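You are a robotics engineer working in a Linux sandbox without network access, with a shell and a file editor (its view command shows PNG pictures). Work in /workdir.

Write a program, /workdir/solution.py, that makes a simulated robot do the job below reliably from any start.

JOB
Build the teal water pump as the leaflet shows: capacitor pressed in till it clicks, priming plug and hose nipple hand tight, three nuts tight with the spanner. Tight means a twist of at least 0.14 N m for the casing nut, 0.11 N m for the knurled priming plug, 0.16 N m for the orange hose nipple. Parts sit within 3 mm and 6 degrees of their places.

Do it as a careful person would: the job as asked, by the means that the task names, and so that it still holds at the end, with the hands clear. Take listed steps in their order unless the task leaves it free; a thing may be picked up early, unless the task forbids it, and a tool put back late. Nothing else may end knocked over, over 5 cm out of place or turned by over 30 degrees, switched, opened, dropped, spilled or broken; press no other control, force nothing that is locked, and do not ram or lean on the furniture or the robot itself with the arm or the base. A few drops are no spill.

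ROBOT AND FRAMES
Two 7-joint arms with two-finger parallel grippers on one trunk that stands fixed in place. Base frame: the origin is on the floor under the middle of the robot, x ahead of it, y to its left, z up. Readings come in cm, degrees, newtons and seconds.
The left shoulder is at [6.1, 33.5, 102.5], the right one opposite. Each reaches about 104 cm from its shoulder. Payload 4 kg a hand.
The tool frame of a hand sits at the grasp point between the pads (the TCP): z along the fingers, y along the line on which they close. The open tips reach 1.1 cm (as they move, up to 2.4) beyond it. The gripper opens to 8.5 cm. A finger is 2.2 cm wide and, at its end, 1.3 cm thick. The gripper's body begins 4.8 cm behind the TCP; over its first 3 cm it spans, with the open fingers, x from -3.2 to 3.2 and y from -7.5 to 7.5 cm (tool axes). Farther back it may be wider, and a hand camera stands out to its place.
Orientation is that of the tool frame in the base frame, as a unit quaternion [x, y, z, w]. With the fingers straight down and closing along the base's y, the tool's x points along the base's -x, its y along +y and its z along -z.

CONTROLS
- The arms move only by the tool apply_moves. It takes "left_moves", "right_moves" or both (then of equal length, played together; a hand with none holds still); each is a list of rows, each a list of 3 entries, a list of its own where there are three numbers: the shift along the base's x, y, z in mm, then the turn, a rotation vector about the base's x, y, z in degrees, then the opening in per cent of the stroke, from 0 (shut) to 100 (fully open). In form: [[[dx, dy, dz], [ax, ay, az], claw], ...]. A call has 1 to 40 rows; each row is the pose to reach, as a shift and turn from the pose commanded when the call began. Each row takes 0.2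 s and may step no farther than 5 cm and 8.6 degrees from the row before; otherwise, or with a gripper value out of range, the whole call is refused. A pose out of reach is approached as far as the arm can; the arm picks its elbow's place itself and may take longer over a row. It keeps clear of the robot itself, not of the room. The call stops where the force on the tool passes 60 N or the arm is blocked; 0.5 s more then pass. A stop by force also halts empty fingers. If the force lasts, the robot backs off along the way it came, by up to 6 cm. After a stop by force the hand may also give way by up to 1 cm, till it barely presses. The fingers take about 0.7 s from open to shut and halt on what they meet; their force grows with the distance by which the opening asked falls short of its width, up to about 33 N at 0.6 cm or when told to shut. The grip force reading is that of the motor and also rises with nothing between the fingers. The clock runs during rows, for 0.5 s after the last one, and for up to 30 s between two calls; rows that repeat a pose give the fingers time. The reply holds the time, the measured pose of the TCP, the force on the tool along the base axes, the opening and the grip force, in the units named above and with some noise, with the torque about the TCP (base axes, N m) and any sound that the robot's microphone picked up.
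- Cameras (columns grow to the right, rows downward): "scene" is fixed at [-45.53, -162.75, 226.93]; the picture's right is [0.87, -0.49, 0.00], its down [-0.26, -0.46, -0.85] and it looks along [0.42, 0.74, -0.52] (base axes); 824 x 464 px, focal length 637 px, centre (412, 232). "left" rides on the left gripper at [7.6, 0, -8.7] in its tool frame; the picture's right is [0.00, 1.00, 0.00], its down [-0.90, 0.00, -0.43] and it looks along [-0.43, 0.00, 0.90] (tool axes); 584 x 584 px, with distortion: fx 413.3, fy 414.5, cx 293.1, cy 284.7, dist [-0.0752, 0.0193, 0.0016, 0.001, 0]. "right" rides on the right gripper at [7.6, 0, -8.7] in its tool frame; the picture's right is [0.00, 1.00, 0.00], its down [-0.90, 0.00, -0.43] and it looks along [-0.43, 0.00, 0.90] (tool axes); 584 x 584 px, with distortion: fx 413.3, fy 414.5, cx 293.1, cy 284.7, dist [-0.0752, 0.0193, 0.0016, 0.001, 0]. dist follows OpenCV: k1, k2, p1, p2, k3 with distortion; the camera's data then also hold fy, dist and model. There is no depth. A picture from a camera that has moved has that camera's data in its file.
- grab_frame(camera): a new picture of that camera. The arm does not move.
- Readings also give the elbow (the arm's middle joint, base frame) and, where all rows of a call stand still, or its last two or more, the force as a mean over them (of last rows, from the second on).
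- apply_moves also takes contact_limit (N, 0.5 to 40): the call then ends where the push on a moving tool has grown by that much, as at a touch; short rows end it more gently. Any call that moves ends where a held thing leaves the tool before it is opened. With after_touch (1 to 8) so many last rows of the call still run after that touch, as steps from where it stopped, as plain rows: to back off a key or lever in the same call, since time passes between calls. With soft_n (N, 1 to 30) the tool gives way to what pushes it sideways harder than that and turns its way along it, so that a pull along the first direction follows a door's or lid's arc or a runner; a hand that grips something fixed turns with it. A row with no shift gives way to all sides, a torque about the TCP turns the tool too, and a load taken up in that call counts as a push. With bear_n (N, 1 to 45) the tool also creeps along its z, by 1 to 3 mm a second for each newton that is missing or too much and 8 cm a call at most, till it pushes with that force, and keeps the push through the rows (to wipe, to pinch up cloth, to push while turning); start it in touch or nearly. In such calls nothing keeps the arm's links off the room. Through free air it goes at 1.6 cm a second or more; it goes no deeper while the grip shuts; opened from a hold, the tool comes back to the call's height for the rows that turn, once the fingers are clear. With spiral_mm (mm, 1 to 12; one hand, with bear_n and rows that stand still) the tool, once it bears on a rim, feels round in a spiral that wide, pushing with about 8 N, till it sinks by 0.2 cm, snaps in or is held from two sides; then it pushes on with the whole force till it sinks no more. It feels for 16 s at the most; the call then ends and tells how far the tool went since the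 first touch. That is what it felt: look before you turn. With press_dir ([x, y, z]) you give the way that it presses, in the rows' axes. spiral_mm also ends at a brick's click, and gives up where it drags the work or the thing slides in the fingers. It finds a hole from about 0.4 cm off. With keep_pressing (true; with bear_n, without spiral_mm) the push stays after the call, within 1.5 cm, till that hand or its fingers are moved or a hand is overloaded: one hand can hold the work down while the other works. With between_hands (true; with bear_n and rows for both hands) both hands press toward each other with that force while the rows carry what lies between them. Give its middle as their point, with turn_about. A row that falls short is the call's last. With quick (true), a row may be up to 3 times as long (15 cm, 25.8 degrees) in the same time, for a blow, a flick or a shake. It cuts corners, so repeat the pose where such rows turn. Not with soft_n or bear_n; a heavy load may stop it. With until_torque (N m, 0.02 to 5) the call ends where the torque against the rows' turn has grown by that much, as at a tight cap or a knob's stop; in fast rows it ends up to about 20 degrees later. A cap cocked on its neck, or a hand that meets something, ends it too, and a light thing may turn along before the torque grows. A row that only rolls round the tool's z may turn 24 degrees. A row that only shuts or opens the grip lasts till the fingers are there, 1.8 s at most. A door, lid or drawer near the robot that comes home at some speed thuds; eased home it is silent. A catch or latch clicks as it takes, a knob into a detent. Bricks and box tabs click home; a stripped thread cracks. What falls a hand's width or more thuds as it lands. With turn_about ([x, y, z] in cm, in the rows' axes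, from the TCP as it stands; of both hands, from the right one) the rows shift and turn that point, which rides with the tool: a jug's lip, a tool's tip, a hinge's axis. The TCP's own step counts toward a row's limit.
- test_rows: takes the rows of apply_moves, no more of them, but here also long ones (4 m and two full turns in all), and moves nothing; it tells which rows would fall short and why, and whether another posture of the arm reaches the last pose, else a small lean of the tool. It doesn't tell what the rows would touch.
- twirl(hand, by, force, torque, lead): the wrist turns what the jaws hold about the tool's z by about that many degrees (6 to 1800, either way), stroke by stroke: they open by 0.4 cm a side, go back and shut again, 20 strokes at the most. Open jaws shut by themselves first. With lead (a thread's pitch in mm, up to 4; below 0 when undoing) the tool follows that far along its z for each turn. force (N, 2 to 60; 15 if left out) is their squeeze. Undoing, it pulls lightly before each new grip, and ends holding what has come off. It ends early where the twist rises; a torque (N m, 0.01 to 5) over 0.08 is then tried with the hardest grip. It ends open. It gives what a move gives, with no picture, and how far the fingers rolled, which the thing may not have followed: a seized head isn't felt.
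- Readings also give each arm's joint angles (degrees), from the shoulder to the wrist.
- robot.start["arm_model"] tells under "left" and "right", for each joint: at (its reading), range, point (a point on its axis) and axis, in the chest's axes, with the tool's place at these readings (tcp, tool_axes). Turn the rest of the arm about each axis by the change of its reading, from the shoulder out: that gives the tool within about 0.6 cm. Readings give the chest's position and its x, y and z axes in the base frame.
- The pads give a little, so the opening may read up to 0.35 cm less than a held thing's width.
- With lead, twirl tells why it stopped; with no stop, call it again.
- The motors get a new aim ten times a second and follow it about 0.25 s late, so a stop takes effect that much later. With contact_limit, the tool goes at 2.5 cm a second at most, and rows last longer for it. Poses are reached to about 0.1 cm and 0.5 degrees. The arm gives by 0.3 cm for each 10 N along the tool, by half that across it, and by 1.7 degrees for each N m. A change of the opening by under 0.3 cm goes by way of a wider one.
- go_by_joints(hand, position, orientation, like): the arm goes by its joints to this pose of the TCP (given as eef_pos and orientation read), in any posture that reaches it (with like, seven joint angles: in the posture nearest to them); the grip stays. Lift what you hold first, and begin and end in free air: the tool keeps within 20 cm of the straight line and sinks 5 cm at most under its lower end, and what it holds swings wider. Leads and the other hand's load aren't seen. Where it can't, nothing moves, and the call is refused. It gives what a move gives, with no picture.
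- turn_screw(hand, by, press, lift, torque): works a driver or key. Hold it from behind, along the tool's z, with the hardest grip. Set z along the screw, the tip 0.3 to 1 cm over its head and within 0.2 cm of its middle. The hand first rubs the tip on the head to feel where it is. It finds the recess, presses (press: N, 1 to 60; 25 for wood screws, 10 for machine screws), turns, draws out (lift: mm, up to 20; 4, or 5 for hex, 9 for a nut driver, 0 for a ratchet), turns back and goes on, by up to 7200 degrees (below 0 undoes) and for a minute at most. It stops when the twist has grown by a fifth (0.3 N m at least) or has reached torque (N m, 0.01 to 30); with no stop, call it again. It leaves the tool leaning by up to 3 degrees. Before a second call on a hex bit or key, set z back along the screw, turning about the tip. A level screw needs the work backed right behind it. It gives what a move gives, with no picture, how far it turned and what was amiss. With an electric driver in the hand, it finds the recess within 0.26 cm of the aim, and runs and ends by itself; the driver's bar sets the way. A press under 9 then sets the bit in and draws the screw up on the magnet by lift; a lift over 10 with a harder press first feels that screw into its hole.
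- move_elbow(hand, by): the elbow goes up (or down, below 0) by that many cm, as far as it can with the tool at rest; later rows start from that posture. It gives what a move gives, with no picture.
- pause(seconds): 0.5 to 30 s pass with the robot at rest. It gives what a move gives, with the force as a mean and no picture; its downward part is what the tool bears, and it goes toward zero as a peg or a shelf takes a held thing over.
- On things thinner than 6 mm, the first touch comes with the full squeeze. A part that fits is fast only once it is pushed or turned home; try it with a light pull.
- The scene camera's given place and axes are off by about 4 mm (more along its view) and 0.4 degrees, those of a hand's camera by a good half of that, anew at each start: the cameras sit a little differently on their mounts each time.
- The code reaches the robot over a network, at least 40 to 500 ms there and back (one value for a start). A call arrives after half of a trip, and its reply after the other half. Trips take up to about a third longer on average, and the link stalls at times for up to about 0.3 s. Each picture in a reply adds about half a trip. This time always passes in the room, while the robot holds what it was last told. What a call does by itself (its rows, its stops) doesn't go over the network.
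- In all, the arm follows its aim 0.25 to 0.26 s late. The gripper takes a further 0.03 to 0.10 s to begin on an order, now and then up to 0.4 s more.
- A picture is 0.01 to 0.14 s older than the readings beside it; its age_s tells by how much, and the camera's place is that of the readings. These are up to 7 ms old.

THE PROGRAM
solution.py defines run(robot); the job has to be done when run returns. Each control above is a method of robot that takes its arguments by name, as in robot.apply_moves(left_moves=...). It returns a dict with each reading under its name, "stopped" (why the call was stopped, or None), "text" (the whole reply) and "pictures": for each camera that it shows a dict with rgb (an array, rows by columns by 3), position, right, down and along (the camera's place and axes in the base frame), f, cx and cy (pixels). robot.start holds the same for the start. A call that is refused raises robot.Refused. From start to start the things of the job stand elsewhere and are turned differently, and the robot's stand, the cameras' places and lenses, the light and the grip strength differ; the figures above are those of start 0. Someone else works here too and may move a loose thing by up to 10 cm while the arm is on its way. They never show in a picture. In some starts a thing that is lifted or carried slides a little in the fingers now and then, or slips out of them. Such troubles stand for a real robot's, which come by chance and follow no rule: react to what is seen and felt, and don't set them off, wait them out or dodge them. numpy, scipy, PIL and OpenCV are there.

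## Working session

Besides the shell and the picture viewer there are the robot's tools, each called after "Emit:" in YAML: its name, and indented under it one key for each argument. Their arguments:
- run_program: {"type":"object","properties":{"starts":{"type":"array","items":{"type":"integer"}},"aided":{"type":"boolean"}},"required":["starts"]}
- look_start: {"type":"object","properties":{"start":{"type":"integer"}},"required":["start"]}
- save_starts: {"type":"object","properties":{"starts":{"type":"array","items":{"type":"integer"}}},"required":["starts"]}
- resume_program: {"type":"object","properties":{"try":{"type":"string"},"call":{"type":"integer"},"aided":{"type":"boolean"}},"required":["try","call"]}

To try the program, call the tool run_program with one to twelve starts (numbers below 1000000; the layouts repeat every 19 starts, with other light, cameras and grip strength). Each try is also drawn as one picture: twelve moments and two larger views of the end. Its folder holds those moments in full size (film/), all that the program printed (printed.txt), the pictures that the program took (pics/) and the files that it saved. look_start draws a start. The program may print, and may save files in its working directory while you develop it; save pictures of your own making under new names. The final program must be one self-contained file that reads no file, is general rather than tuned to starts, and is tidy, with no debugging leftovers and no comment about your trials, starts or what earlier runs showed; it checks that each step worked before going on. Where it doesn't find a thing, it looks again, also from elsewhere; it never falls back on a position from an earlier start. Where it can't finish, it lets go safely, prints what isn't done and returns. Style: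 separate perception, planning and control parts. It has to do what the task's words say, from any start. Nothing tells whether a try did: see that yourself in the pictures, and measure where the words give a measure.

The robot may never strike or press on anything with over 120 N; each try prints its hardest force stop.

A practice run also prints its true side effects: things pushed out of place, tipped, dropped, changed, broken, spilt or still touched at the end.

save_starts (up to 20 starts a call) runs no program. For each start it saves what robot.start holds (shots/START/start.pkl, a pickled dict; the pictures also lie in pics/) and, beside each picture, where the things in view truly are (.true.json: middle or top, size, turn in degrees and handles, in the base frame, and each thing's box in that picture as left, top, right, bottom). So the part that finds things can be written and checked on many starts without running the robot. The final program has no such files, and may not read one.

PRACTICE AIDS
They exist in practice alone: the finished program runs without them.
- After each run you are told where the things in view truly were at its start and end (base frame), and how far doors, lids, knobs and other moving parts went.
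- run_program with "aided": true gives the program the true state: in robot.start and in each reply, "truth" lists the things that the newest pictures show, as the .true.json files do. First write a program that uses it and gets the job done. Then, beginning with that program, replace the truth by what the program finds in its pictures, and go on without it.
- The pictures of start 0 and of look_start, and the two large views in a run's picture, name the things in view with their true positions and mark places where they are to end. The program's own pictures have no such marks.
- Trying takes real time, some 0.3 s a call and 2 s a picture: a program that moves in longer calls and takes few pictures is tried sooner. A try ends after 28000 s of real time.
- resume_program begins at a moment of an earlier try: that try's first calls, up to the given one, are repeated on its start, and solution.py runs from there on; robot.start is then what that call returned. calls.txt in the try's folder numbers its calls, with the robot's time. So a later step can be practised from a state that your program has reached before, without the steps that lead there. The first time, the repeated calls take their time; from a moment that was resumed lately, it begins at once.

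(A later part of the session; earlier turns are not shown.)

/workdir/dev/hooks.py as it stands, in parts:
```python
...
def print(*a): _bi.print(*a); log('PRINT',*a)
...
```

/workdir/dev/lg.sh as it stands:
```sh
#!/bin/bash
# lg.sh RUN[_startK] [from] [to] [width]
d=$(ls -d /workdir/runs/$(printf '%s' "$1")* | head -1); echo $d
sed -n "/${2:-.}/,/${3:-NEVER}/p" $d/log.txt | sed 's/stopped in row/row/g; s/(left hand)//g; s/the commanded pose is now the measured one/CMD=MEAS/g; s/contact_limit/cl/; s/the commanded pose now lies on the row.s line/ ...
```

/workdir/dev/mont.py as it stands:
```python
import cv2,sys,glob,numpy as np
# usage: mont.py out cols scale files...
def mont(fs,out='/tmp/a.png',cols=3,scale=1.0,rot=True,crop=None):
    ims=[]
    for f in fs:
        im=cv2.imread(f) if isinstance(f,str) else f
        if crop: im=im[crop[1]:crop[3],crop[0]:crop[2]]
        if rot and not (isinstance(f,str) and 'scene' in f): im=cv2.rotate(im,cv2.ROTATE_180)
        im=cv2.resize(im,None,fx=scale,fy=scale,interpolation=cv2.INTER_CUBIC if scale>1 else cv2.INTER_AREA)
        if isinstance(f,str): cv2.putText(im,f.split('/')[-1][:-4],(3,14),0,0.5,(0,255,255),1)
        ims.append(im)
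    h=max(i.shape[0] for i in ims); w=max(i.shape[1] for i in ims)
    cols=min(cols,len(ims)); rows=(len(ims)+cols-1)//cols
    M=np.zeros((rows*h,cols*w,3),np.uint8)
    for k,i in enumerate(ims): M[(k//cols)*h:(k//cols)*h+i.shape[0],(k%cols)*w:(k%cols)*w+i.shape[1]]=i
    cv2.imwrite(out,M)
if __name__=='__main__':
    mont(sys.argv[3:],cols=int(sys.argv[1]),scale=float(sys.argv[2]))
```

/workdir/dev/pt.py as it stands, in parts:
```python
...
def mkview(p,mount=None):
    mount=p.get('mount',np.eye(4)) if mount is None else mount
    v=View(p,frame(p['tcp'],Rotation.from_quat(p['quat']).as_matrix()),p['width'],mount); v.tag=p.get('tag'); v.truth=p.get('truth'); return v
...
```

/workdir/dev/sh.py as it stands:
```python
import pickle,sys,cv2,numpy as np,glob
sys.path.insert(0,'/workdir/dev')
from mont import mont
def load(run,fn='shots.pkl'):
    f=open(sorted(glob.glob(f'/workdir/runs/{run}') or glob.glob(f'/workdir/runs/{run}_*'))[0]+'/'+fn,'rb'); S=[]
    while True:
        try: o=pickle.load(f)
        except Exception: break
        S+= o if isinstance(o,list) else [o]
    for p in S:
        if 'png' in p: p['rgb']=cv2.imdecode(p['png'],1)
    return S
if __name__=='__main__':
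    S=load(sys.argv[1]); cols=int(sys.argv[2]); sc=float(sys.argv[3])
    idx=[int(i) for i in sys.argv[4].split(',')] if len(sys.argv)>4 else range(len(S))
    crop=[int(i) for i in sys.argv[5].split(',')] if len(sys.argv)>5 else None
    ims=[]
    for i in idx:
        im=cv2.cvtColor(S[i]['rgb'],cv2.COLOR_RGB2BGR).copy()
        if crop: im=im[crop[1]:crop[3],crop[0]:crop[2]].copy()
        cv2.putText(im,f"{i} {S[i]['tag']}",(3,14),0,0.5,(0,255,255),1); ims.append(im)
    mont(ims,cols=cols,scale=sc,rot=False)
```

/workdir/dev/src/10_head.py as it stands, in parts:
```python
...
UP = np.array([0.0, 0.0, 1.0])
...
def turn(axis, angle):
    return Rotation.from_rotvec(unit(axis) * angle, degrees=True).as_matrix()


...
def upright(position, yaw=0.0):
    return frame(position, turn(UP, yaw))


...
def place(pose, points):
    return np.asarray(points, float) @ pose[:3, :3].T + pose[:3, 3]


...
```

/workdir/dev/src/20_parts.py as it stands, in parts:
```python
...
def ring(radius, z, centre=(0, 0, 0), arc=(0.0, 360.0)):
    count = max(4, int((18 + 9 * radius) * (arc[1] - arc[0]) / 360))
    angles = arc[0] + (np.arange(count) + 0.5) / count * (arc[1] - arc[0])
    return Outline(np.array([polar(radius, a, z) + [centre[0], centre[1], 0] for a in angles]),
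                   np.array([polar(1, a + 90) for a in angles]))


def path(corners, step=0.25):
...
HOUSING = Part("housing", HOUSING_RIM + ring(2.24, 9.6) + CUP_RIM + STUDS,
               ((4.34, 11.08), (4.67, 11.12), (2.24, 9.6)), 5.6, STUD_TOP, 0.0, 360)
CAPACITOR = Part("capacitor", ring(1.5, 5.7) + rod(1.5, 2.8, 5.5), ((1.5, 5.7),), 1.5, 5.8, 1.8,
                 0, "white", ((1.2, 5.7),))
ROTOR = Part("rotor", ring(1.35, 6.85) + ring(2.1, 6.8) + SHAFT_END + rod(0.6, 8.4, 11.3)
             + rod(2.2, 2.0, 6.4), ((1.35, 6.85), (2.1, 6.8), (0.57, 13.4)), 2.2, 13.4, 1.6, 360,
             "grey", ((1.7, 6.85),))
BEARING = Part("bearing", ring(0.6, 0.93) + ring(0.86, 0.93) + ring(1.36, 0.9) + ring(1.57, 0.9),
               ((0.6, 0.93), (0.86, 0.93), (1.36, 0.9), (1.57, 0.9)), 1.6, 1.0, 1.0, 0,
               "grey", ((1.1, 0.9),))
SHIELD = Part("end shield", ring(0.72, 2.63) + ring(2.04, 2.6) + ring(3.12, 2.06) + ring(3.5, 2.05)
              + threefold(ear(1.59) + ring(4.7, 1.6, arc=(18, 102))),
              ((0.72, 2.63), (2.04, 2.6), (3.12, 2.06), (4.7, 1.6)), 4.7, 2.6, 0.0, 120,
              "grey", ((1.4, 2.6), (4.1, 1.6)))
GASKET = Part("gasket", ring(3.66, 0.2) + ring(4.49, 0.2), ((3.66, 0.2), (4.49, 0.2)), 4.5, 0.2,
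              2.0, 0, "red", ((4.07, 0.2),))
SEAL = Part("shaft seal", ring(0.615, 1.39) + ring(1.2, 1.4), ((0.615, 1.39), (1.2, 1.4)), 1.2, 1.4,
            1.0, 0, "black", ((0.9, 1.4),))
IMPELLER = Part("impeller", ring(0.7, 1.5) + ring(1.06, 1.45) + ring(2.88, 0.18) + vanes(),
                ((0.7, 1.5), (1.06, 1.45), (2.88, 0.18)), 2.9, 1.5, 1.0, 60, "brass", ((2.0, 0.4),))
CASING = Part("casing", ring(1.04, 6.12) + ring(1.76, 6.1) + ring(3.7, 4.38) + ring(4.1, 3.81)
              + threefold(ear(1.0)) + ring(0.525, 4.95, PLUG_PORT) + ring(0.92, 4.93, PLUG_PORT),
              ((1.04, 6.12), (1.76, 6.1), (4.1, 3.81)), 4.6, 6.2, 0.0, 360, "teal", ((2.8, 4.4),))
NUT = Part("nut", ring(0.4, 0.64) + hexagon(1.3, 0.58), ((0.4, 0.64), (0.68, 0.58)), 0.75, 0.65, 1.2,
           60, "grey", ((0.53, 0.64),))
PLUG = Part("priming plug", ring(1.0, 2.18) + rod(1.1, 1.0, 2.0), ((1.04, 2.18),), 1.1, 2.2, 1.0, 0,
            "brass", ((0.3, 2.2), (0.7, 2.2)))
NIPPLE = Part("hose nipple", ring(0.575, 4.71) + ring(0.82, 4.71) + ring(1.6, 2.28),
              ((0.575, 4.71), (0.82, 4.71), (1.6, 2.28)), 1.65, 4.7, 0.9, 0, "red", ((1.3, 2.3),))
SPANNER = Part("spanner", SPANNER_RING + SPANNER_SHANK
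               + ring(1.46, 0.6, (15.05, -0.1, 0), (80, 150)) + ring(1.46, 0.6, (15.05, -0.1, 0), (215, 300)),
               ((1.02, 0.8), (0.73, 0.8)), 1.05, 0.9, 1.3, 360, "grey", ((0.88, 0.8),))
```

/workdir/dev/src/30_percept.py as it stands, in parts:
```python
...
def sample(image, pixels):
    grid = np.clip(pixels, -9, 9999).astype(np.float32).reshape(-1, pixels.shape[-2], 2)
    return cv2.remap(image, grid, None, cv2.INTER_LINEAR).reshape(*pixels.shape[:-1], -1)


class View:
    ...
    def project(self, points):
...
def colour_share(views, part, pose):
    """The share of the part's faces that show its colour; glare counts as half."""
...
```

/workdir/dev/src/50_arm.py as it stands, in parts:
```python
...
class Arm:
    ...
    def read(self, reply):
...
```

View /tmp/a.png

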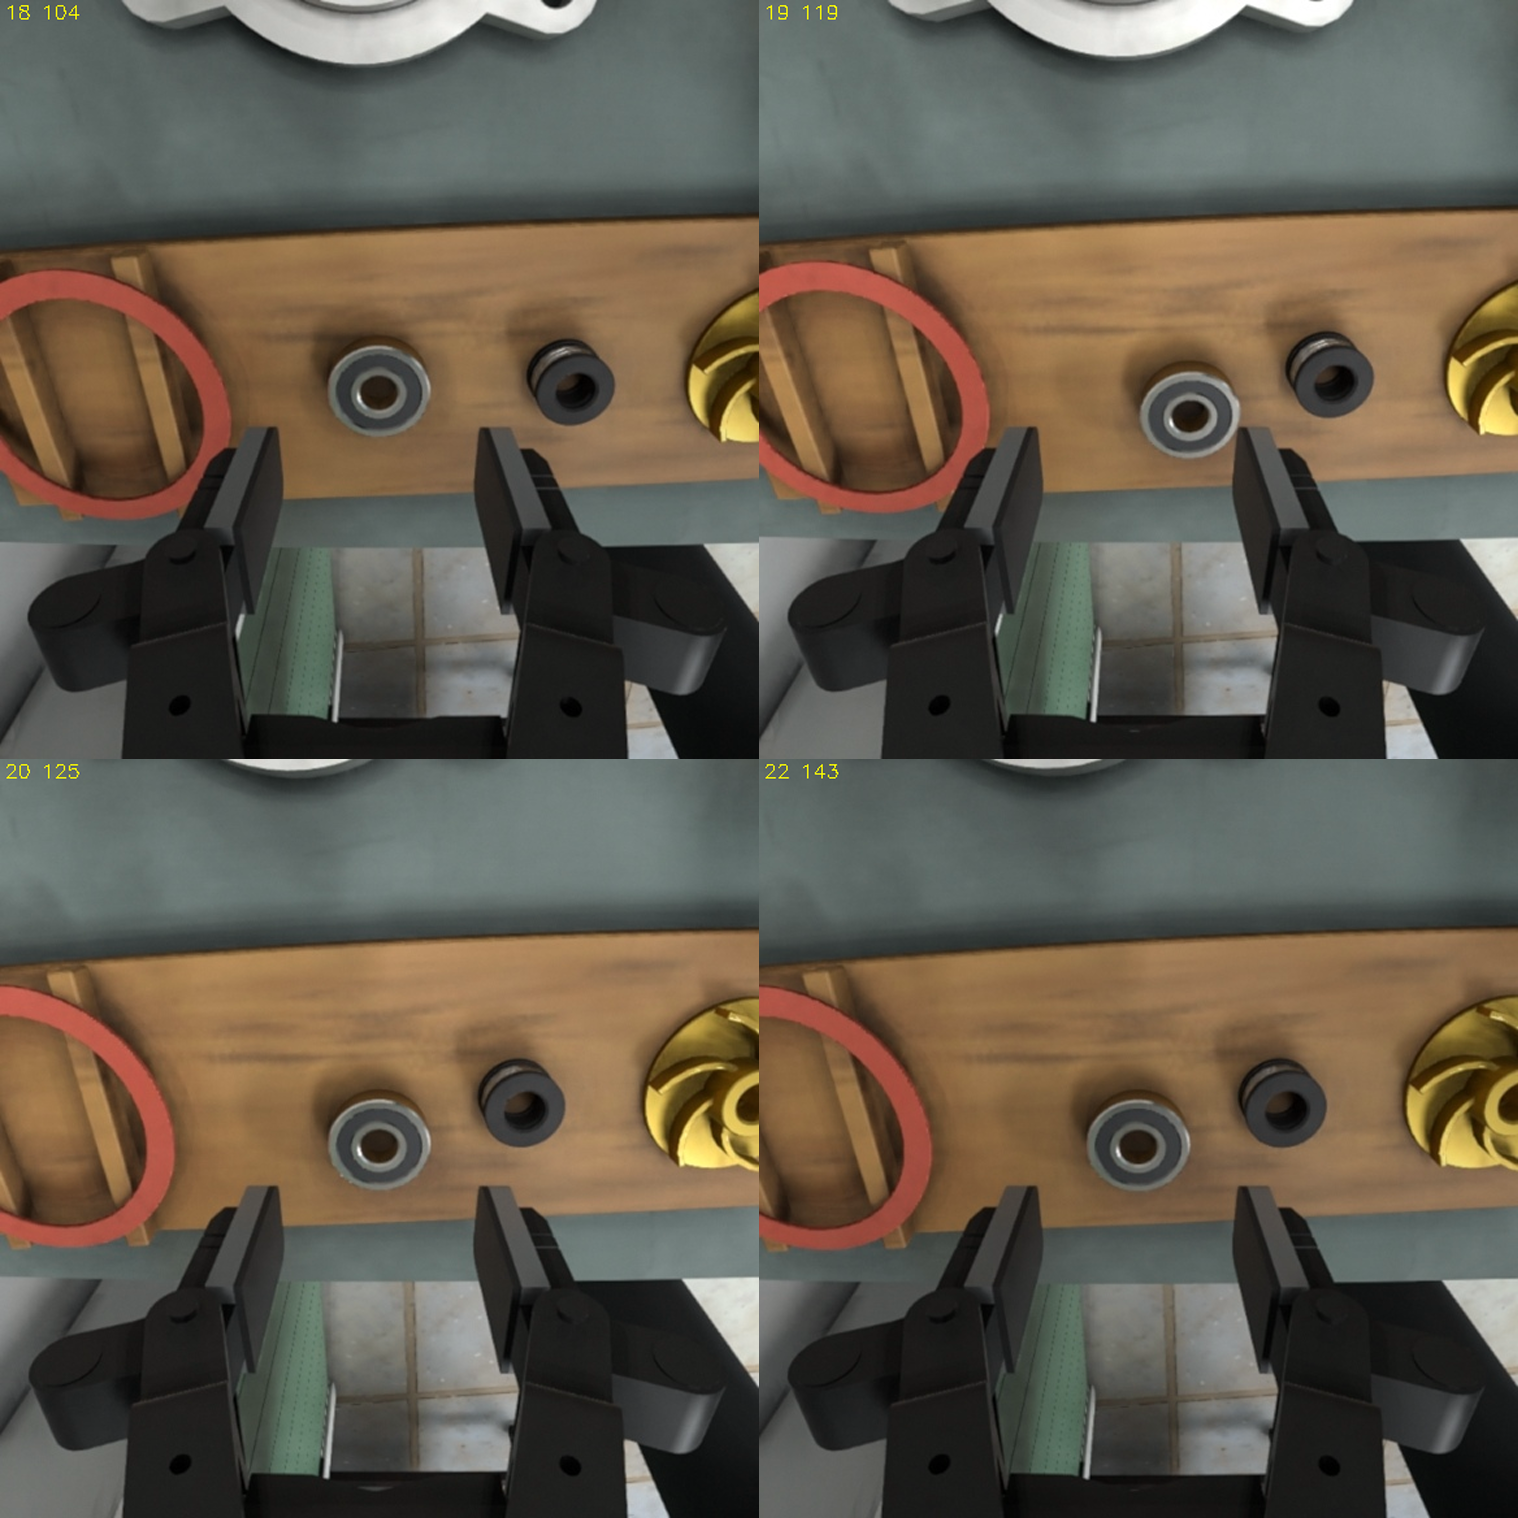

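```bash
cd /workdir; dev/lg.sh 024_start2 "STEP 4 " "PRINT fitting the end shield: the end" 260; dev/lg.sh 024_start7 "STEP 3 " "PRINT" 230 | tail -15;  dev/lg.sh 024_start7 "STEP 7 " "PRINT" 200 | grep -v "apply\|go_by" | head -30
```

```text
/workdir/runs/024_start2
STEP 4 fitting the end shield call 137 t249.3 real 289 cpu 32
    fetch choose_grasp (np.float64(-5.0), np.float64(0.0))
#138 go_by   t252.8 -> [69.72,44.91,94.57] y-5.0 l0.2 F[0.4,0.1,0.9] T[0.0,-0.02,-0.01] w8.52 g0.1 e36 
#139 apply [5] [0.0,0.0,-121.6] r0.0 c100  t254.4 -> [69.39,44.93,82.51] y-5.0 l0.2 F[0.0,0.3,0.5] T[-0.01,-0.02,0.0] w8.52 g0.1 e36 
#140 apply [2] [0.0,0.0,0.0] r0.0 c68  t255.6 -> [69.39,44.92,82.43] y-5.0 l0.2 F[0.4,0.5,-1.1] T[0.01,0.0,0.01] w5.68 g0.1 e36 
#142 picture 22 
    spot detect end shield (69.62,44.90,74.04) y-4.8 l0.0 s0.75
#143 apply [1] [-0.4,-0.3,-27.0] r0.0 c68  t258.0 -> [69.41,44.9,79.62] y-4.9 l0.1 F[0.5,0.4,-0.1] T[-0.01,-0.01,0.01] w5.68 g0.2 e36 
#144 apply [2] [0.0,0.0,-9.7] r0.0 c68 {'cl': 10} t259.0 -> [69.45,44.92,78.79] y-5.0 l0.2 F[-0.3,-0.6,0.0] T[0.04,0.03,0.0] w5.68 g0.1 e36 
#145 apply [4] [0.0,0.0,-3.0] r0.0 c68  t260.4 -> [69.47,44.94,78.43] y-5.0 l0.2 F[0.4,-0.5,-0.3] T[0.0,-0.02,0.0] w5.68 g0.1 e36 
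#146 apply [4] [0.9,-0.2,-0.1] r0.0 c68  t261.8 -> [69.66,44.89,78.47] y-5.0 l0.2 F[-0.1,0.5,0.0] T[-0.02,-0.03,0.0] w5.68 g0.0 e36 
#147 apply [2] [0.0,0.0,0.0] r0.0 c0  t263.2 -> [69.67,44.92,78.49] y-5.0 l0.2 F[-0.6,0.5,0.1] T[-0.06,-0.01,-0.02] w4.19 g39.5 e36 
#148 apply [3] [0.0,0.0,30.0] r0.0 c0  t264.4 -> [69.61,44.81,81.47] y-4.9 l0.2 F[0.4,-0.9,-3.0] T[-0.02,-0.01,-0.01] w4.19 g39.4 e36 
#149 apply [5] [-1.0,-0.7,149.9] r0.2 c0  t266.0 -> [69.61,44.75,96.26] y-5.0 l0.1 F[-0.9,0.5,-4.0] T[-0.02,-0.03,-0.01] w4.19 g39.2 e37 
#150 go_by   t268.6 -> [64.17,29.96,97.19] y0.3 l14.9 F[0.3,-0.5,-2.3] T[0.0,0.03,-0.01] w4.19 g39.4 e30 
#152 picture 23 T shield [65.9,30.0,94.4] y-89.0 t15
    sight_pump refine (73.76,30.04,74.04) y0.4 l0.0 d[-0.02  0.02  0.  ] dy-0.1 s0.38
    check_hold in_hand end shield (65.20,29.94,92.90) y0.6 l15.0 change p[ 0.01 -0.06  0.01] r[ 0.1 -0.1  0. ] s0.59
#153 apply [4] [96.8,1.3,-15.1] r15.1 c0  t272.6 -> [73.6,30.18,95.93] y0.3 l0.2 F[-1.1,0.3,0.0] T[0.01,-0.02,0.0] w0.0 g32.2 e31 row 4 : the held thing left the tool; CMD=MEAS
PRINT fitting the end shield: it slipped out of the fingers
#154 apply [2] [0.0,0.0,0.0] r0.0 c100  t274.4 -> [73.6,30.18,95.93] y0.3 l0.2 F[0.2,-0.2,0.1] T[0.01,-0.01,-0.03] w8.52 g0.0 e31 
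#155 go_by   t279.1 -> [51.13,41.95,98.98] y0.1 l24.8 F[-0.1,1.0,-0.2] T[-0.01,0.01,0.0] w8.52 g0.0 e35 
#157 picture 24 T shield [74.8,30.1,86.1] y-89.0 t0
#158 go_by   t282.3 -> [67.11,43.96,98.93] y0.2 l24.7 F[0.9,0.3,0.0] T[-0.02,0.01,0.01] w8.52 g0.0 e36 
#160 picture 25 T rotor [73.8,30.1,83.7] y-84.0 t0
#161 go_by   t286.7 -> [65.05,13.98,98.97] y-0.2 l25.0 F[-0.1,0.0,-0.2] T[-0.04,0.03,-0.02] w8.52 g0.0 e23 
#163 picture 26 
#164 go_by   t290.0 -> [48.98,14.0,94.93] y0.2 l25.0 F[0.4,0.3,-0.2] T[0.0,-0.02,-0.01] w8.52 g0.1 e26 
#166 picture 27 
    find_in detect end shield (55.33,-3.37,74.04) y40.8 l0.0 s0.11 | (84.87,8.21,74.04) y-26.6 l0.0 s0.11
#167 go_by   t300.2 -> [66.7,22.52,100.08] y-65.1 l14.8 F[1.0,-0.4,1.0] T[0.03,-0.02,0.0] w8.52 g0.0 e30 
#169 picture 28 
#170 go_by   t305.8 -> [68.3,30.02,98.79] y-0.1 l0.0 F[-0.1,0.3,0.7] T[0.01,0.04,0.01] w8.52 g0.1 e30 
#172 picture 29 
#173 go_by   t311.2 -> [66.8,31.44,100.07] y60.2 l15.0 F[0.0,-0.5,0.4] T[0.03,-0.05,0.01] w8.52 g0.0 e28 
#175 picture 30 
#176 go_by   t318.4 -> [61.98,32.06,94.57] y-0.1 l54.8 F[0.0,0.4,0.7] T[-0.02,0.0,0.02] w8.52 g0.1 e31 
#177 apply [1] [0.0,0.0,-21.3] r0.0 c100  t319.2 -> [62.14,32.0,92.46] y0.1 l54.9 F[0.6,0.7,0.1] T[0.01,-0.01,0.03] w8.52 g0.0 e31 
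#179 picture 31 
    find_in detect end shield (46.11,13.35,74.04) y31.2 l0.0 s0.10 | (66.81,8.62,74.04) y37.9 l0.0 s0.07
PRINT fitting the end shield: the end shield is not to be found
    fetch choose_grasp (np.float64(0.0), np.float64(0.0))
#105 go_by   t209.4 -> [56.33,43.24,94.64] y0.1 l0.2 F[0.1,0.1,0.8] T[0.01,-0.01,-0.03] w8.48 g0.0 e33 
#106 apply [5] [0.0,0.0,-126.5] r0.0 c100  t211.2 -> [56.44,43.36,82.01] y0.0 l0.1 F[0.5,0.8,0.4] T[0.04,0.0,-0.02] w8.48 g0.1 e34 
#107 apply [2] [0.0,0.0,0.0] r0.0 c56  t212.7 -> [56.42,43.33,82.03] y0.1 l0.1 F[-0.5,-0.1,0.0] T[0.0,0.02,0.01] w4.79 g0.1 e34 
#109 picture 18 T rest [84.7,55.1,75.3] y-70.0 t0
    spot detect bearing (56.33,43.28,75.09) y0.0 l0.0 s0.71
#110 apply [1] [0.2,0.4,-27.0] r0.0 c56  t215.1 -> [56.43,43.27,79.22] y0.1 l0.2 F[0.3,0.6,-0.7] T[0.01,0.01,0.02] w4.79 g0.0 e34 
#111 apply [3] [0.0,0.0,-13.5] r0.0 c56 {'cl': 10} t216.4 -> [56.46,43.36,78.09] y0.1 l0.3 F[0.2,0.5,2.5] T[-0.1,-0.01,-0.06] w4.84 g0.1 e34 
#112 apply [4] [0.0,0.0,-3.0] r0.0 c56  t217.9 -> [56.46,43.35,78.07] y0.1 l0.5 F[-1.7,0.8,7.0] T[-0.19,0.01,-0.03] w4.84 g1.5 e35 
#113 apply [4] [-0.8,-0.4,-2.9] r0.5 c56  t219.4 -> [56.44,43.18,78.04] y0.1 l0.6 F[-1.0,-0.5,10.9] T[-0.35,-0.01,-0.04] w4.91 g2.2 e34 
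#114 apply [4] [-0.6,0.6,-2.7] r0.6 c56  t220.9 -> [56.47,43.17,78.04] y-0.3 l0.4 F[-1.6,-1.9,16.9] T[-0.55,-0.02,-0.04] w4.98 g3.5 e34 
#115 apply [4] [-0.8,0.6,-2.7] r0.5 c56  t222.4 -> [56.48,43.12,78.0] y-0.1 l0.1 F[-2.4,-2.4,19.9] T[-0.65,-0.05,-0.12] w4.99 g5.3 e34 
#116 apply [2] [0.0,0.0,0.0] r0.0 c0  t223.9 -> [56.75,43.28,78.35] y-0.1 l0.8 F[-1.2,-1.6,27.1] T[-0.2,-0.01,0.02] w0.01 g27.2 e34 
#117 apply [2] [0.0,0.0,0.0] r0.0 c56  t226.2 -> [56.71,43.32,78.35] y-0.1 l0.8 F[0.6,-0.1,0.5] T[-0.06,0.01,0.03] w4.79 g0.0 e34 
PRINT fitting the bearing: the fingers did not close on it
/workdir/runs/024_start7
STEP 7 fitting the impeller call 246 t436.0 real 475 cpu 38
#249 picture 36 
#252 picture 37 
    shaft_yaw refine (73.72,30.05,77.09) y-5.0 l0.0 d[ 0.02 -0.03  0.  ] dy-1.6 s0.82
    shaft_yaw -4.6
#257 picture 38 
    spot detect impeller (56.66,30.25,75.09) y-1.7 l0.0 s0.64
#259 picture 39 
    find_flat with_flat_found (56.66,30.25,75.09) y-1.7 l0.0
    fetch choose_grasp (np.float64(-8.16933502199214), np.float64(0.0))
#265 picture 40 
    spot detect impeller 
    find_in detect impeller 
    find_in detect impeller (49.34,35.89,75.09) y14.8 l0.0 s0.04
#270 picture 41 
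#273 picture 42 
#276 picture 43 
#279 picture 44 
    find_in detect impeller (56.82,30.27,74.09) y-4.8 l0.0 s0.29 | (70.32,3.27,74.09) y11.2 l0.0 s0.08
    find_in detect impeller (56.67,30.20,75.09) y0.5 l0.0 s0.48 | (64.91,3.69,75.09) y10.2 l0.0 s0.08
#283 picture 45 
    spot detect impeller (56.66,30.27,75.09) y-1.5 l0.0 s0.63
#285 picture 46 
    find_flat with_flat_found (56.66,30.27,75.09) y-1.5 l0.0
    fetch choose_grasp (np.float64(-8.037806424552144), np.float64(0.0))
#291 picture 47 
    spot detect impeller 
    find_in detect impeller (48.38,36.15,74.09) y14.2 l0.0 s0.06
    find_in detect impeller (49.33,35.81,75.09) y15.5 l0.0 s0.05
```

```bash
cd /workdir; for s in 0 3 4; do dev/lg.sh 024_start$s "STEP 8 " NEVER 200 | grep -v "apply\|go_by\|foot_h" | head -42; done
```

```text
/workdir/runs/024_start0
STEP 8 fitting the casing call 257 t419.9 real 483 cpu 40
#262 picture 42 
    sight_pump refine (73.62,30.19,74.02) y-0.0 l0.0 d[0.02 0.01 0.  ] dy0.1 s0.41
#271 picture 43 T housing [72.9,32.2,81.4] y-118.0 t0; rotor [74.1,31.5,83.7] y-109.0 t0; bearing [74.1,31.5,85.7] y-124.0 t0; shield [75.0,31.0,86.1] y-118.0 t0; gasket [74.1,31.5,86.5] y-125.0 t0; s
    find_pump detect end shield (73.56,32.91,84.82) y-2.0 l0.0 s0.15 | (78.47,19.00,84.82) y-8.9 l0.0 s0.11
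#274 picture 44 
    find_pump detect end shield (69.79,22.58,84.82) y-59.0 l0.0 s0.15 | (73.47,32.84,84.82) y-4.1 l0.0 s0.15
#277 picture 45 
    find_pump detect end shield (69.87,22.60,84.82) y-58.7 l0.0 s0.21 | (73.58,32.81,84.82) y-5.8 l0.0 s0.13
PRINT fitting the casing: the pump is not to be found
#282 picture 46 
    sight_pump refine (74.16,31.48,74.02) y-28.6 l0.0 d[0.14 0.41 0.  ] dy5.0 s0.37
#291 picture 47 T housing [69.9,38.1,81.4] y-150.0 t0; rotor [70.6,36.8,83.7] y-141.0 t0; bearing [70.6,36.8,85.7] y-156.0 t0; shield [71.1,36.0,86.1] y-150.0 t0; gasket [70.6,36.9,86.5] y-157.0 t0; s
    find_pump detect end shield (71.83,36.02,84.82) y8.4 l0.0 s0.13 | (69.04,24.59,84.82) y-26.7 l0.0 s0.12
#294 picture 48 
    find_pump detect end shield (68.90,23.94,84.82) y-58.5 l0.0 s0.15 | (70.76,38.31,84.82) y-37.1 l0.0 s0.13
#297 picture 49 
    find_pump detect end shield (70.72,38.38,84.82) y17.5 l0.0 s0.14
PRINT fitting the casing: the pump is not to be found
    fetch choose_grasp (np.float64(20.0), np.int64(22))
#302 picture 50 
    spot detect casing (79.63,15.76,74.02) y-10.7 l0.0 s0.71
#311 picture 51 T casing [62.1,40.5,95.8] y-154.0 t0
    sight_pump refine (70.60,36.82,74.02) y-60.2 l0.0 d[0.2  0.32 0.  ] dy3.8 s0.42
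    check_hold in_hand casing (62.37,41.70,92.69) y-64.0 l0.3 change p[-0.03 -0.03 -0.03] r[ 0.1 -0.2  0. ] s0.62
#314 picture 52 T casing [70.5,35.6,94.4] y-150.0 t0
    check_hold in_hand casing (70.70,36.81,91.32) y-60.3 l0.2 change p[0.03 0.02 0.02] r[ 0.1 -0.1 -0. ] s0.62
#325 picture 53 T casing [70.4,35.6,89.7] y-150.0 t0
    confirm refine (70.51,36.88,86.62) y-60.3 l0.7 d[-0.09  0.06  0.02] dy0.9 s0.57
    sight_pump refine (70.55,36.90,74.02) y-60.6 l0.0 d[-0.05  0.07  0.  ] dy-0.4 s0.50
STEP 9 running down nut 1 call 325 t542.8 real 661 cpu 48
PRINT real 661 calls 325 t 542.8 cpu 48
/workdir/runs/024_start3
STEP 8 fitting the casing call 276 t450.9 real 516 cpu 41
#281 picture 42 
    sight_pump refine (73.74,30.34,74.07) y0.2 l0.0 d[-0.02 -0.08  0.  ] dy-0.1 s0.47
#290 picture 43 T housing [73.0,32.2,81.4] y-120.0 t0; rotor [74.2,31.5,83.7] y-122.0 t0; bearing [74.2,31.5,85.7] y-123.0 t0; shield [75.1,31.0,86.1] y-120.0 t0; gasket [74.2,31.5,86.5] y-124.0 t0; s
    find_pump detect end shield (73.91,32.99,84.87) y47.7 l0.0 s0.13 | (69.77,20.54,84.87) y55.0 l0.0 s0.12
#293 picture 44 
    find_pump detect end shield (69.54,19.98,84.87) y-41.6 l0.0 s0.15 | (75.68,31.03,84.87) y-12.2 l0.0 s0.13
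#296 picture 45 
    find_pump detect end shield (74.17,32.94,84.87) y-24.5 l0.0 s0.12
PRINT fitting the casing: the pump is not to be found
#301 picture 46 
    sight_pump refine (74.17,31.46,74.07) y-30.3 l0.0 d[0.03 0.2  0.  ] dy4.2 s0.51
#310 picture 47 T housing [70.0,37.3,81.4] y-154.0 t0; rotor [70.7,36.0,83.7] y-156.0 t0; bearing [70.7,36.0,85.7] y-156.0 t0; shield [71.1,35.1,86.1] y-154.0 t0; gasket [70.7,36.0,86.5] y-157.0 t0; s
    find_pump detect end shield (71.44,37.19,84.87) y-57.9 l0.0 s0.15
#313 picture 48 
    find_pump detect end shield (72.23,35.98,84.87) y56.8 l0.0 s0.15
#316 picture 49 
    find_pump detect end shield (71.42,37.28,84.87) y52.4 l0.0 s0.14
PRINT fitting the casing: the pump is not to be found
    fetch choose_grasp (np.float64(30.0), np.int64(22))
#321 picture 50 T plug [75.5,-7.2,74.6] y-90.0 t90
    spot detect casing (79.87,8.73,74.07) y12.6 l0.0 s0.65
#331 picture 51 T casing [63.6,42.3,95.7] y-154.0 t0
    sight_pump refine (70.67,36.00,74.07) y-63.9 l0.0 d[ 0.27 -0.5   0.  ] dy0.1 s0.47
    check_hold in_hand casing (63.81,43.53,92.70) y-63.9 l0.3 change p[-0.01 -0.02 -0.01] r[ 0.2 -0.  -0.1] s0.58
#334 picture 52 T casing [70.5,34.7,94.3] y-154.0 t0
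    check_hold in_hand casing (70.71,35.99,91.23) y-63.8 l0.3 change p[ 0.01  0.02 -0.01] r[-0.  -0.1  0.1] s0.58
#344 picture 53 T casing [70.4,34.7,89.7] y-154.0 t0
    confirm refine (70.58,35.98,86.63) y-63.9 l0.9 d[-0.09 -0.02 -0.01] dy0.0 s0.54
    sight_pump refine (70.63,35.97,74.07) y-63.8 l0.0 d[-0.03 -0.03  0.  ] dy0.1 s0.54
STEP 9 running down nut 1 call 344 t579.9 real 689 cpu 48
PRINT real 689 calls 344 t 579.9 cpu 48
/workdir/runs/024_start4
STEP 8 fitting the casing call 262 t432.4 real 524 cpu 42
#267 picture 43 
    sight_pump refine (73.79,30.31,74.04) y0.6 l0.0 d[-0.01 -0.01  0.  ] dy0.1 s0.42
#276 picture 44 T housing [73.1,32.4,81.4] y-120.0 t0; rotor [74.3,31.6,83.7] y-104.0 t0; shield [75.1,31.2,86.1] y-120.0 t0; gasket [74.2,31.7,86.5] y-120.0 t0; impeller [74.3,31.7,89.5] y-102.0 t0; 
    find_pump detect end shield (75.78,31.64,84.84) y-5.1 l0.0 s0.13
#279 picture 45 
    find_pump detect end shield (69.35,23.29,84.84) y-30.7 l0.0 s0.15 | (75.78,31.66,84.84) y-47.0 l0.0 s0.13
#282 picture 46 
    find_pump detect end shield (69.33,23.27,84.84) y-30.8 l0.0 s0.19 | (75.78,31.65,84.84) y-46.6 l0.0 s0.11
PRINT fitting the casing: the pump is not to be found
#287 picture 47 
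    sight_pump refine (74.22,31.62,74.04) y-29.4 l0.0 d[0.03 0.36 0.  ] dy5.6 s0.45
#296 picture 48 T housing [70.1,37.2,81.4] y-153.0 t0; rotor [70.7,35.9,83.7] y-138.0 t0; shield [71.1,35.1,86.1] y-153.0 t0; gasket [70.7,36.0,86.5] y-154.0 t0; impeller [70.7,35.9,89.5] y-135.0 t0; 
    find_pump detect end shield (72.05,36.38,84.84) y41.0 l0.0 s0.18 | (68.49,25.26,84.84) y-57.1 l0.0 s0.11
#299 picture 49 
    find_pump detect end shield (72.01,36.42,84.84) y41.2 l0.0 s0.18 | (68.39,24.67,84.84) y-31.2 l0.0 s0.13
#302 picture 50 
    find_pump detect end shield (72.05,36.45,84.84) y40.8 l0.0 s0.15
PRINT fitting the casing: the pump is not to be found
    fetch choose_grasp (np.float64(30.0), np.int64(22))
#307 picture 51 T plug [75.5,-11.2,74.6] y-90.0 t90
    spot detect casing (79.47,7.86,74.04) y13.0 l0.0 s0.68
#316 picture 52 T casing [63.7,42.2,95.8] y-153.0 t0
    sight_pump refine (70.53,35.92,74.04) y-63.3 l0.0 d[ 0.13 -0.58  0.  ] dy0.7 s0.29
#319 picture 53 T casing [68.9,35.5,97.0] y-105.0 t2
    find_pump detect end shield (68.90,26.17,84.84) y23.2 l0.0 s0.09 | (73.23,30.92,84.84) y-31.6 l0.0 s0.06
#322 picture 54 T casing [68.7,36.4,103.0] y-135.0 t2
    find_pump detect end shield (68.43,24.68,84.84) y38.9 l0.0 s0.11 | (62.39,26.05,84.84) y-0.9 l0.0 s0.11
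#325 picture 55 T casing [69.6,34.9,103.0] y-75.0 t2
    find_pump detect end shield (74.96,25.53,84.84) y17.3 l0.0 s0.13
PRINT fitting the casing: the pump is not to be found
#328 picture 56 T casing [63.7,42.3,95.4] y-152.0 t1
    sight_pump refine (70.53,35.92,74.04) y-63.4 l0.0 d[ 0.13 -0.58  0.  ] dy0.6 s0.29
#331 picture 57 T casing [68.9,35.5,96.9] y-105.0 t2
    find_pump detect end shield (68.87,26.17,84.84) y22.7 l0.0 s0.09 | (73.25,30.95,84.84) y6.6 l0.0 s0.06
#334 picture 58 T casing [68.6,36.4,102.9] y-135.0 t2
    find_pump detect end shield (68.35,24.67,84.84) y37.4 l0.0 s0.11 | (62.30,26.08,84.84) y-0.6 l0.0 s0.10
#337 picture 59 T casing [69.6,34.9,102.9] y-75.0 t2
    find_pump detect end shield (75.06,25.60,84.84) y17.3 l0.0 s0.13 | (65.20,32.81,84.84) y-32.2 l0.0 s0.12
PRINT fitting the casing: the pump is not to be found
PRINT Not done: fitting the casing; running down nut 1; running down nut 2; running down nut 3; tightening nut 1; tightening nut 2; tightening nut 3; tightening nut 1 again; tightening nut 2 again; ti
```

```bash
cd /workdir; python3 - <<'E'
import sys; sys.path.insert(0,'dev')
from sh import load; from mont import mont; import cv2
a=load('024_start7'); b=load('024_start0'); c=load('024_start4'); d=load('024_start2')
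ims=[a[38],a[40],b[43],b[47],c[52],d[23],b[15],b[16],b[53]]
mont([cv2.cvtColor(p['rgb'],cv2.COLOR_RGB2BGR) for p in ims],cols=3,scale=0.95,rot=False)
E
```

```text
(no output)
```

View /tmp/a.png

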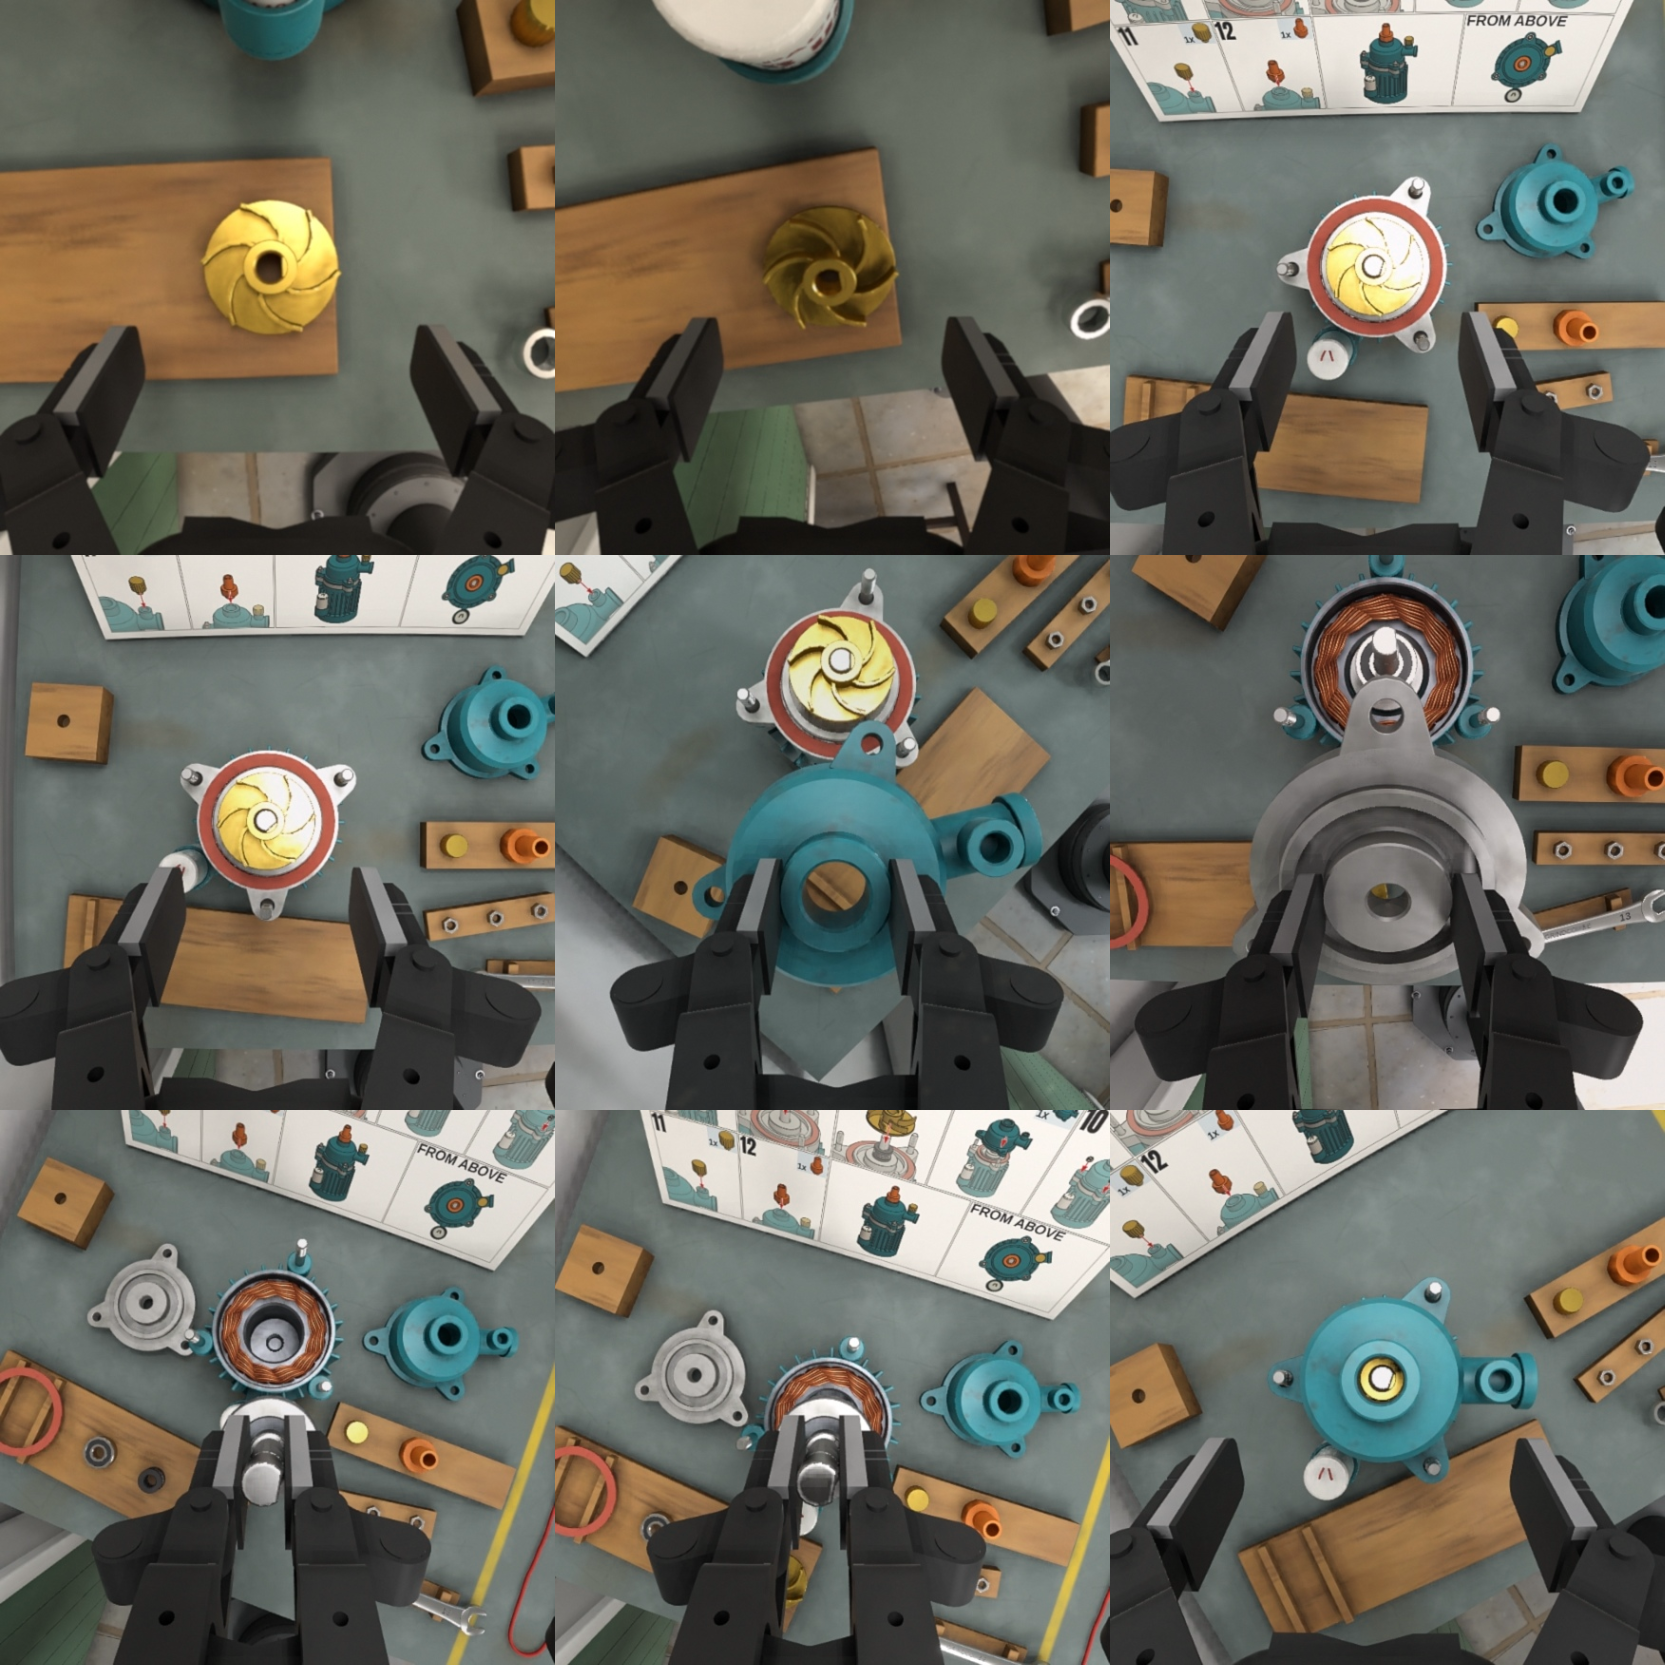

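```bash
cd /workdir; cat >> dev/pt.py <<'E'
NAMES={'teal pump housing':HOUSING,'pump rotor':ROTOR,'pump bearing':BEARING,'end shield':SHIELD,'red gasket':GASKET,'shaft seal':SEAL,'brass impeller':IMPELLER,'teal pump casing':CASING,'pump capacitor':CAPACITOR,'casing nut':NUT,'knurled priming plug':PLUG,'orange hose nipple':NIPPLE,'spanner':SPANNER}
OFF={'teal pump housing':(1.5,0),'end shield':(-0.95,0),'teal pump casing':(-0.8,0.95)}
def true_poses(v):
    out=[]
    for t in v.truth or []:
        p=NAMES.get(t['name'])
        if p is None or t.get('tilt',0)>4: continue
        yaw=t.get('yaw',-90)+90; c=np.array(t['centre'],float); o=OFF.get(t['name'],(0,0))
        if p is SPANNER: yaw-=90; o=(-7.65,0)
        out.append((p,upright(c+turn(UP,yaw)@[*o,0]-UP*(t['centre'][2]-t['foot_top_z'][0]),yaw)))
    return out
E
python3 - <<'E'
exec(open('dev/pt.py').read())
import collections
st=collections.defaultdict(list)
for run in ['024_start0','024_start1','024_start2','024_start3','024_start4','024_start7']:
    S=load(run); wb=[]
    for p in S[8:60]:
        v=mkview(p); m=cv2.erode((v.clear==0).astype(np.uint8),np.ones((15,15)))>0; m[-42:]=0
        w=v.rgb[m].astype(float); w=w[(w.max(1)<120)]; w=np.median(w/(w[:,1:2]+1e-6),0); wb.append(w)
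        for part,P in true_poses(v):
            if not part.spots or P[2,3]>77: continue
            pts=place(P,np.vstack([ring(r,z).points for r,z in part.spots])); px=v.project(pts); seen=sample(v.clear,px)[:,0]>.9
            if seen.mean()<.6: continue
            c=np.median(sample(v.rgb,px)[seen].astype(float)+1,0)
            st[part.name].append((c[0]/c[1],c[1]/c[2],c[0]/c[1]/w[0],c[1]/c[2]*w[2],c[1]/np.median(v.rgb[:340:8,::8]),colour_share([v],part,P)))
    wb=np.array(wb); print(run,wb.mean(0).round(2),wb.std(0).round(2))
for k,a in st.items():
    a=np.array(a); print(k,len(a)); 
    for n,c in zip(['r/g','g/b','r/g wb','g/b wb','lvl','share'],a.T): print('    ',n,np.percentile(c,[2,10,50,90,98]).round(2))
E
```

```text
024_start0 [1.   1.   0.98] [0.01 0.   0.01]
024_start1 [0.99 1.   0.99] [0.01 0.   0.02]
024_start2 [1.03 1.   0.99] [0.02 0.   0.01]
024_start3 [1.04 1.   0.97] [0.02 0.   0.01]
024_start4 [0.97 1.   1.  ] [0.01 0.   0.01]
024_start7 [1.08 1.   0.88] [0.01 0.   0.02]
end shield 67
     r/g [0.98 0.99 1.02 1.06 1.06]
     g/b [1.01 1.02 1.03 1.11 1.11]
     r/g wb [0.97 0.98 0.99 1.02 1.03]
     g/b wb [0.97 0.98 1.01 1.03 1.03]
     lvl [1.32 1.38 1.46 1.58 1.65]
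     share [1. 1. 1. 1. 1.]
impeller 148
     r/g [1.   1.05 1.26 1.33 1.37]
     g/b [1.02 1.11 2.56 3.   3.32]
     r/g wb [0.97 1.03 1.22 1.3  1.33]
     g/b wb [1.   1.06 2.49 2.88 3.13]
     lvl [0.5  0.55 0.86 1.82 2.08]
     share [0.   0.16 0.56 0.89 0.96]
nut 256
     r/g [1.   1.02 1.06 1.1  1.13]
     g/b [1.02 1.04 1.06 1.12 1.18]
     r/g wb [0.97 1.   1.04 1.07 1.09]
     g/b wb [0.94 0.99 1.04 1.07 1.09]
     lvl [1.24 1.36 1.61 1.98 2.21]
     share [0.64 0.91 1.   1.   1.  ]
priming plug 127
     r/g [1.   1.06 1.18 1.24 1.26]
     g/b [1.52 1.9  2.29 2.42 2.57]
     r/g wb [0.98 1.03 1.17 1.21 1.23]
     g/b wb [1.52 1.84 2.26 2.36 2.39]
     lvl [1.27 1.43 1.66 2.22 2.48]
     share [0.99 1.   1.   1.   1.  ]
shaft seal 63
     r/g [0.98 0.99 1.05 1.07 1.14]
     g/b [0.97 0.98 1.   1.05 1.07]
     r/g wb [0.98 0.99 1.02 1.05 1.07]
     g/b wb [0.91 0.95 0.98 1.01 1.03]
     lvl [0.36 0.39 0.5  0.61 0.64]
     share [0.85 1.   1.   1.   1.  ]
casing 99
     r/g [0.45 0.46 0.49 0.56 0.57]
     g/b [0.92 0.93 0.94 1.01 1.02]
     r/g wb [0.46 0.46 0.48 0.52 0.53]
     g/b wb [0.88 0.89 0.92 0.94 0.94]
     lvl [1.14 1.19 1.27 1.39 1.46]
     share [1. 1. 1. 1. 1.]
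hose nipple 128
     r/g [1.68 1.71 1.77 1.87 1.91]
     g/b [1.67 1.79 2.   2.16 2.26]
     r/g wb [1.61 1.64 1.74 1.83 1.86]
     g/b wb [1.61 1.73 1.94 2.13 2.25]
     lvl [0.92 0.96 1.04 1.16 1.24]
     share [1. 1. 1. 1. 1.]
capacitor 6
     r/g [0.99 1.   1.01 1.05 1.06]
     g/b [1.02 1.02 1.03 1.06 1.09]
     r/g wb [0.98 0.99 1.02 1.04 1.04]
     g/b wb [0.97 0.98 1.   1.02 1.03]
     lvl [2.   2.01 2.12 2.23 2.25]
     share [1. 1. 1. 1. 1.]
bearing 23
     r/g [0.96 0.97 1.   1.07 1.08]
     g/b [0.96 0.98 1.   1.08 1.12]
     r/g wb [0.94 0.95 1.   1.02 1.03]
     g/b wb [0.91 0.92 0.97 1.   1.  ]
     lvl [0.49 0.51 0.6  0.65 0.69]
     share [1. 1. 1. 1. 1.]
rotor 144
     r/g [0.55 0.99 1.03 1.13 1.79]
     g/b [0.94 0.99 1.03 1.59 2.08]
     r/g wb [0.57 0.96 1.   1.12 1.76]
     g/b wb [0.93 0.96 1.01 1.56 2.01]
     lvl [0.71 0.91 1.82 2.11 2.22]
     share [0.   0.21 1.   1.   1.  ]
gasket 30
     r/g [1.96 2.01 2.08 2.16 2.23]
     g/b [1.19 1.2  1.22 1.25 1.29]
     r/g wb [1.96 1.97 2.05 2.09 2.13]
     g/b wb [1.18 1.18 1.21 1.22 1.22]
     lvl [0.73 0.79 0.84 0.89 0.93]
     share [1. 1. 1. 1. 1.]
spanner 34
     r/g [0.94 0.98 1.01 1.05 1.06]
     g/b [1.   1.01 1.04 1.14 1.15]
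     r/g wb [0.93 0.94 0.97 1.   1.02]
     g/b wb [0.9  0.92 1.01 1.04 1.05]
     lvl [1.05 1.12 1.2  1.95 2.05]
     share [1. 1. 1. 1. 1.]
```

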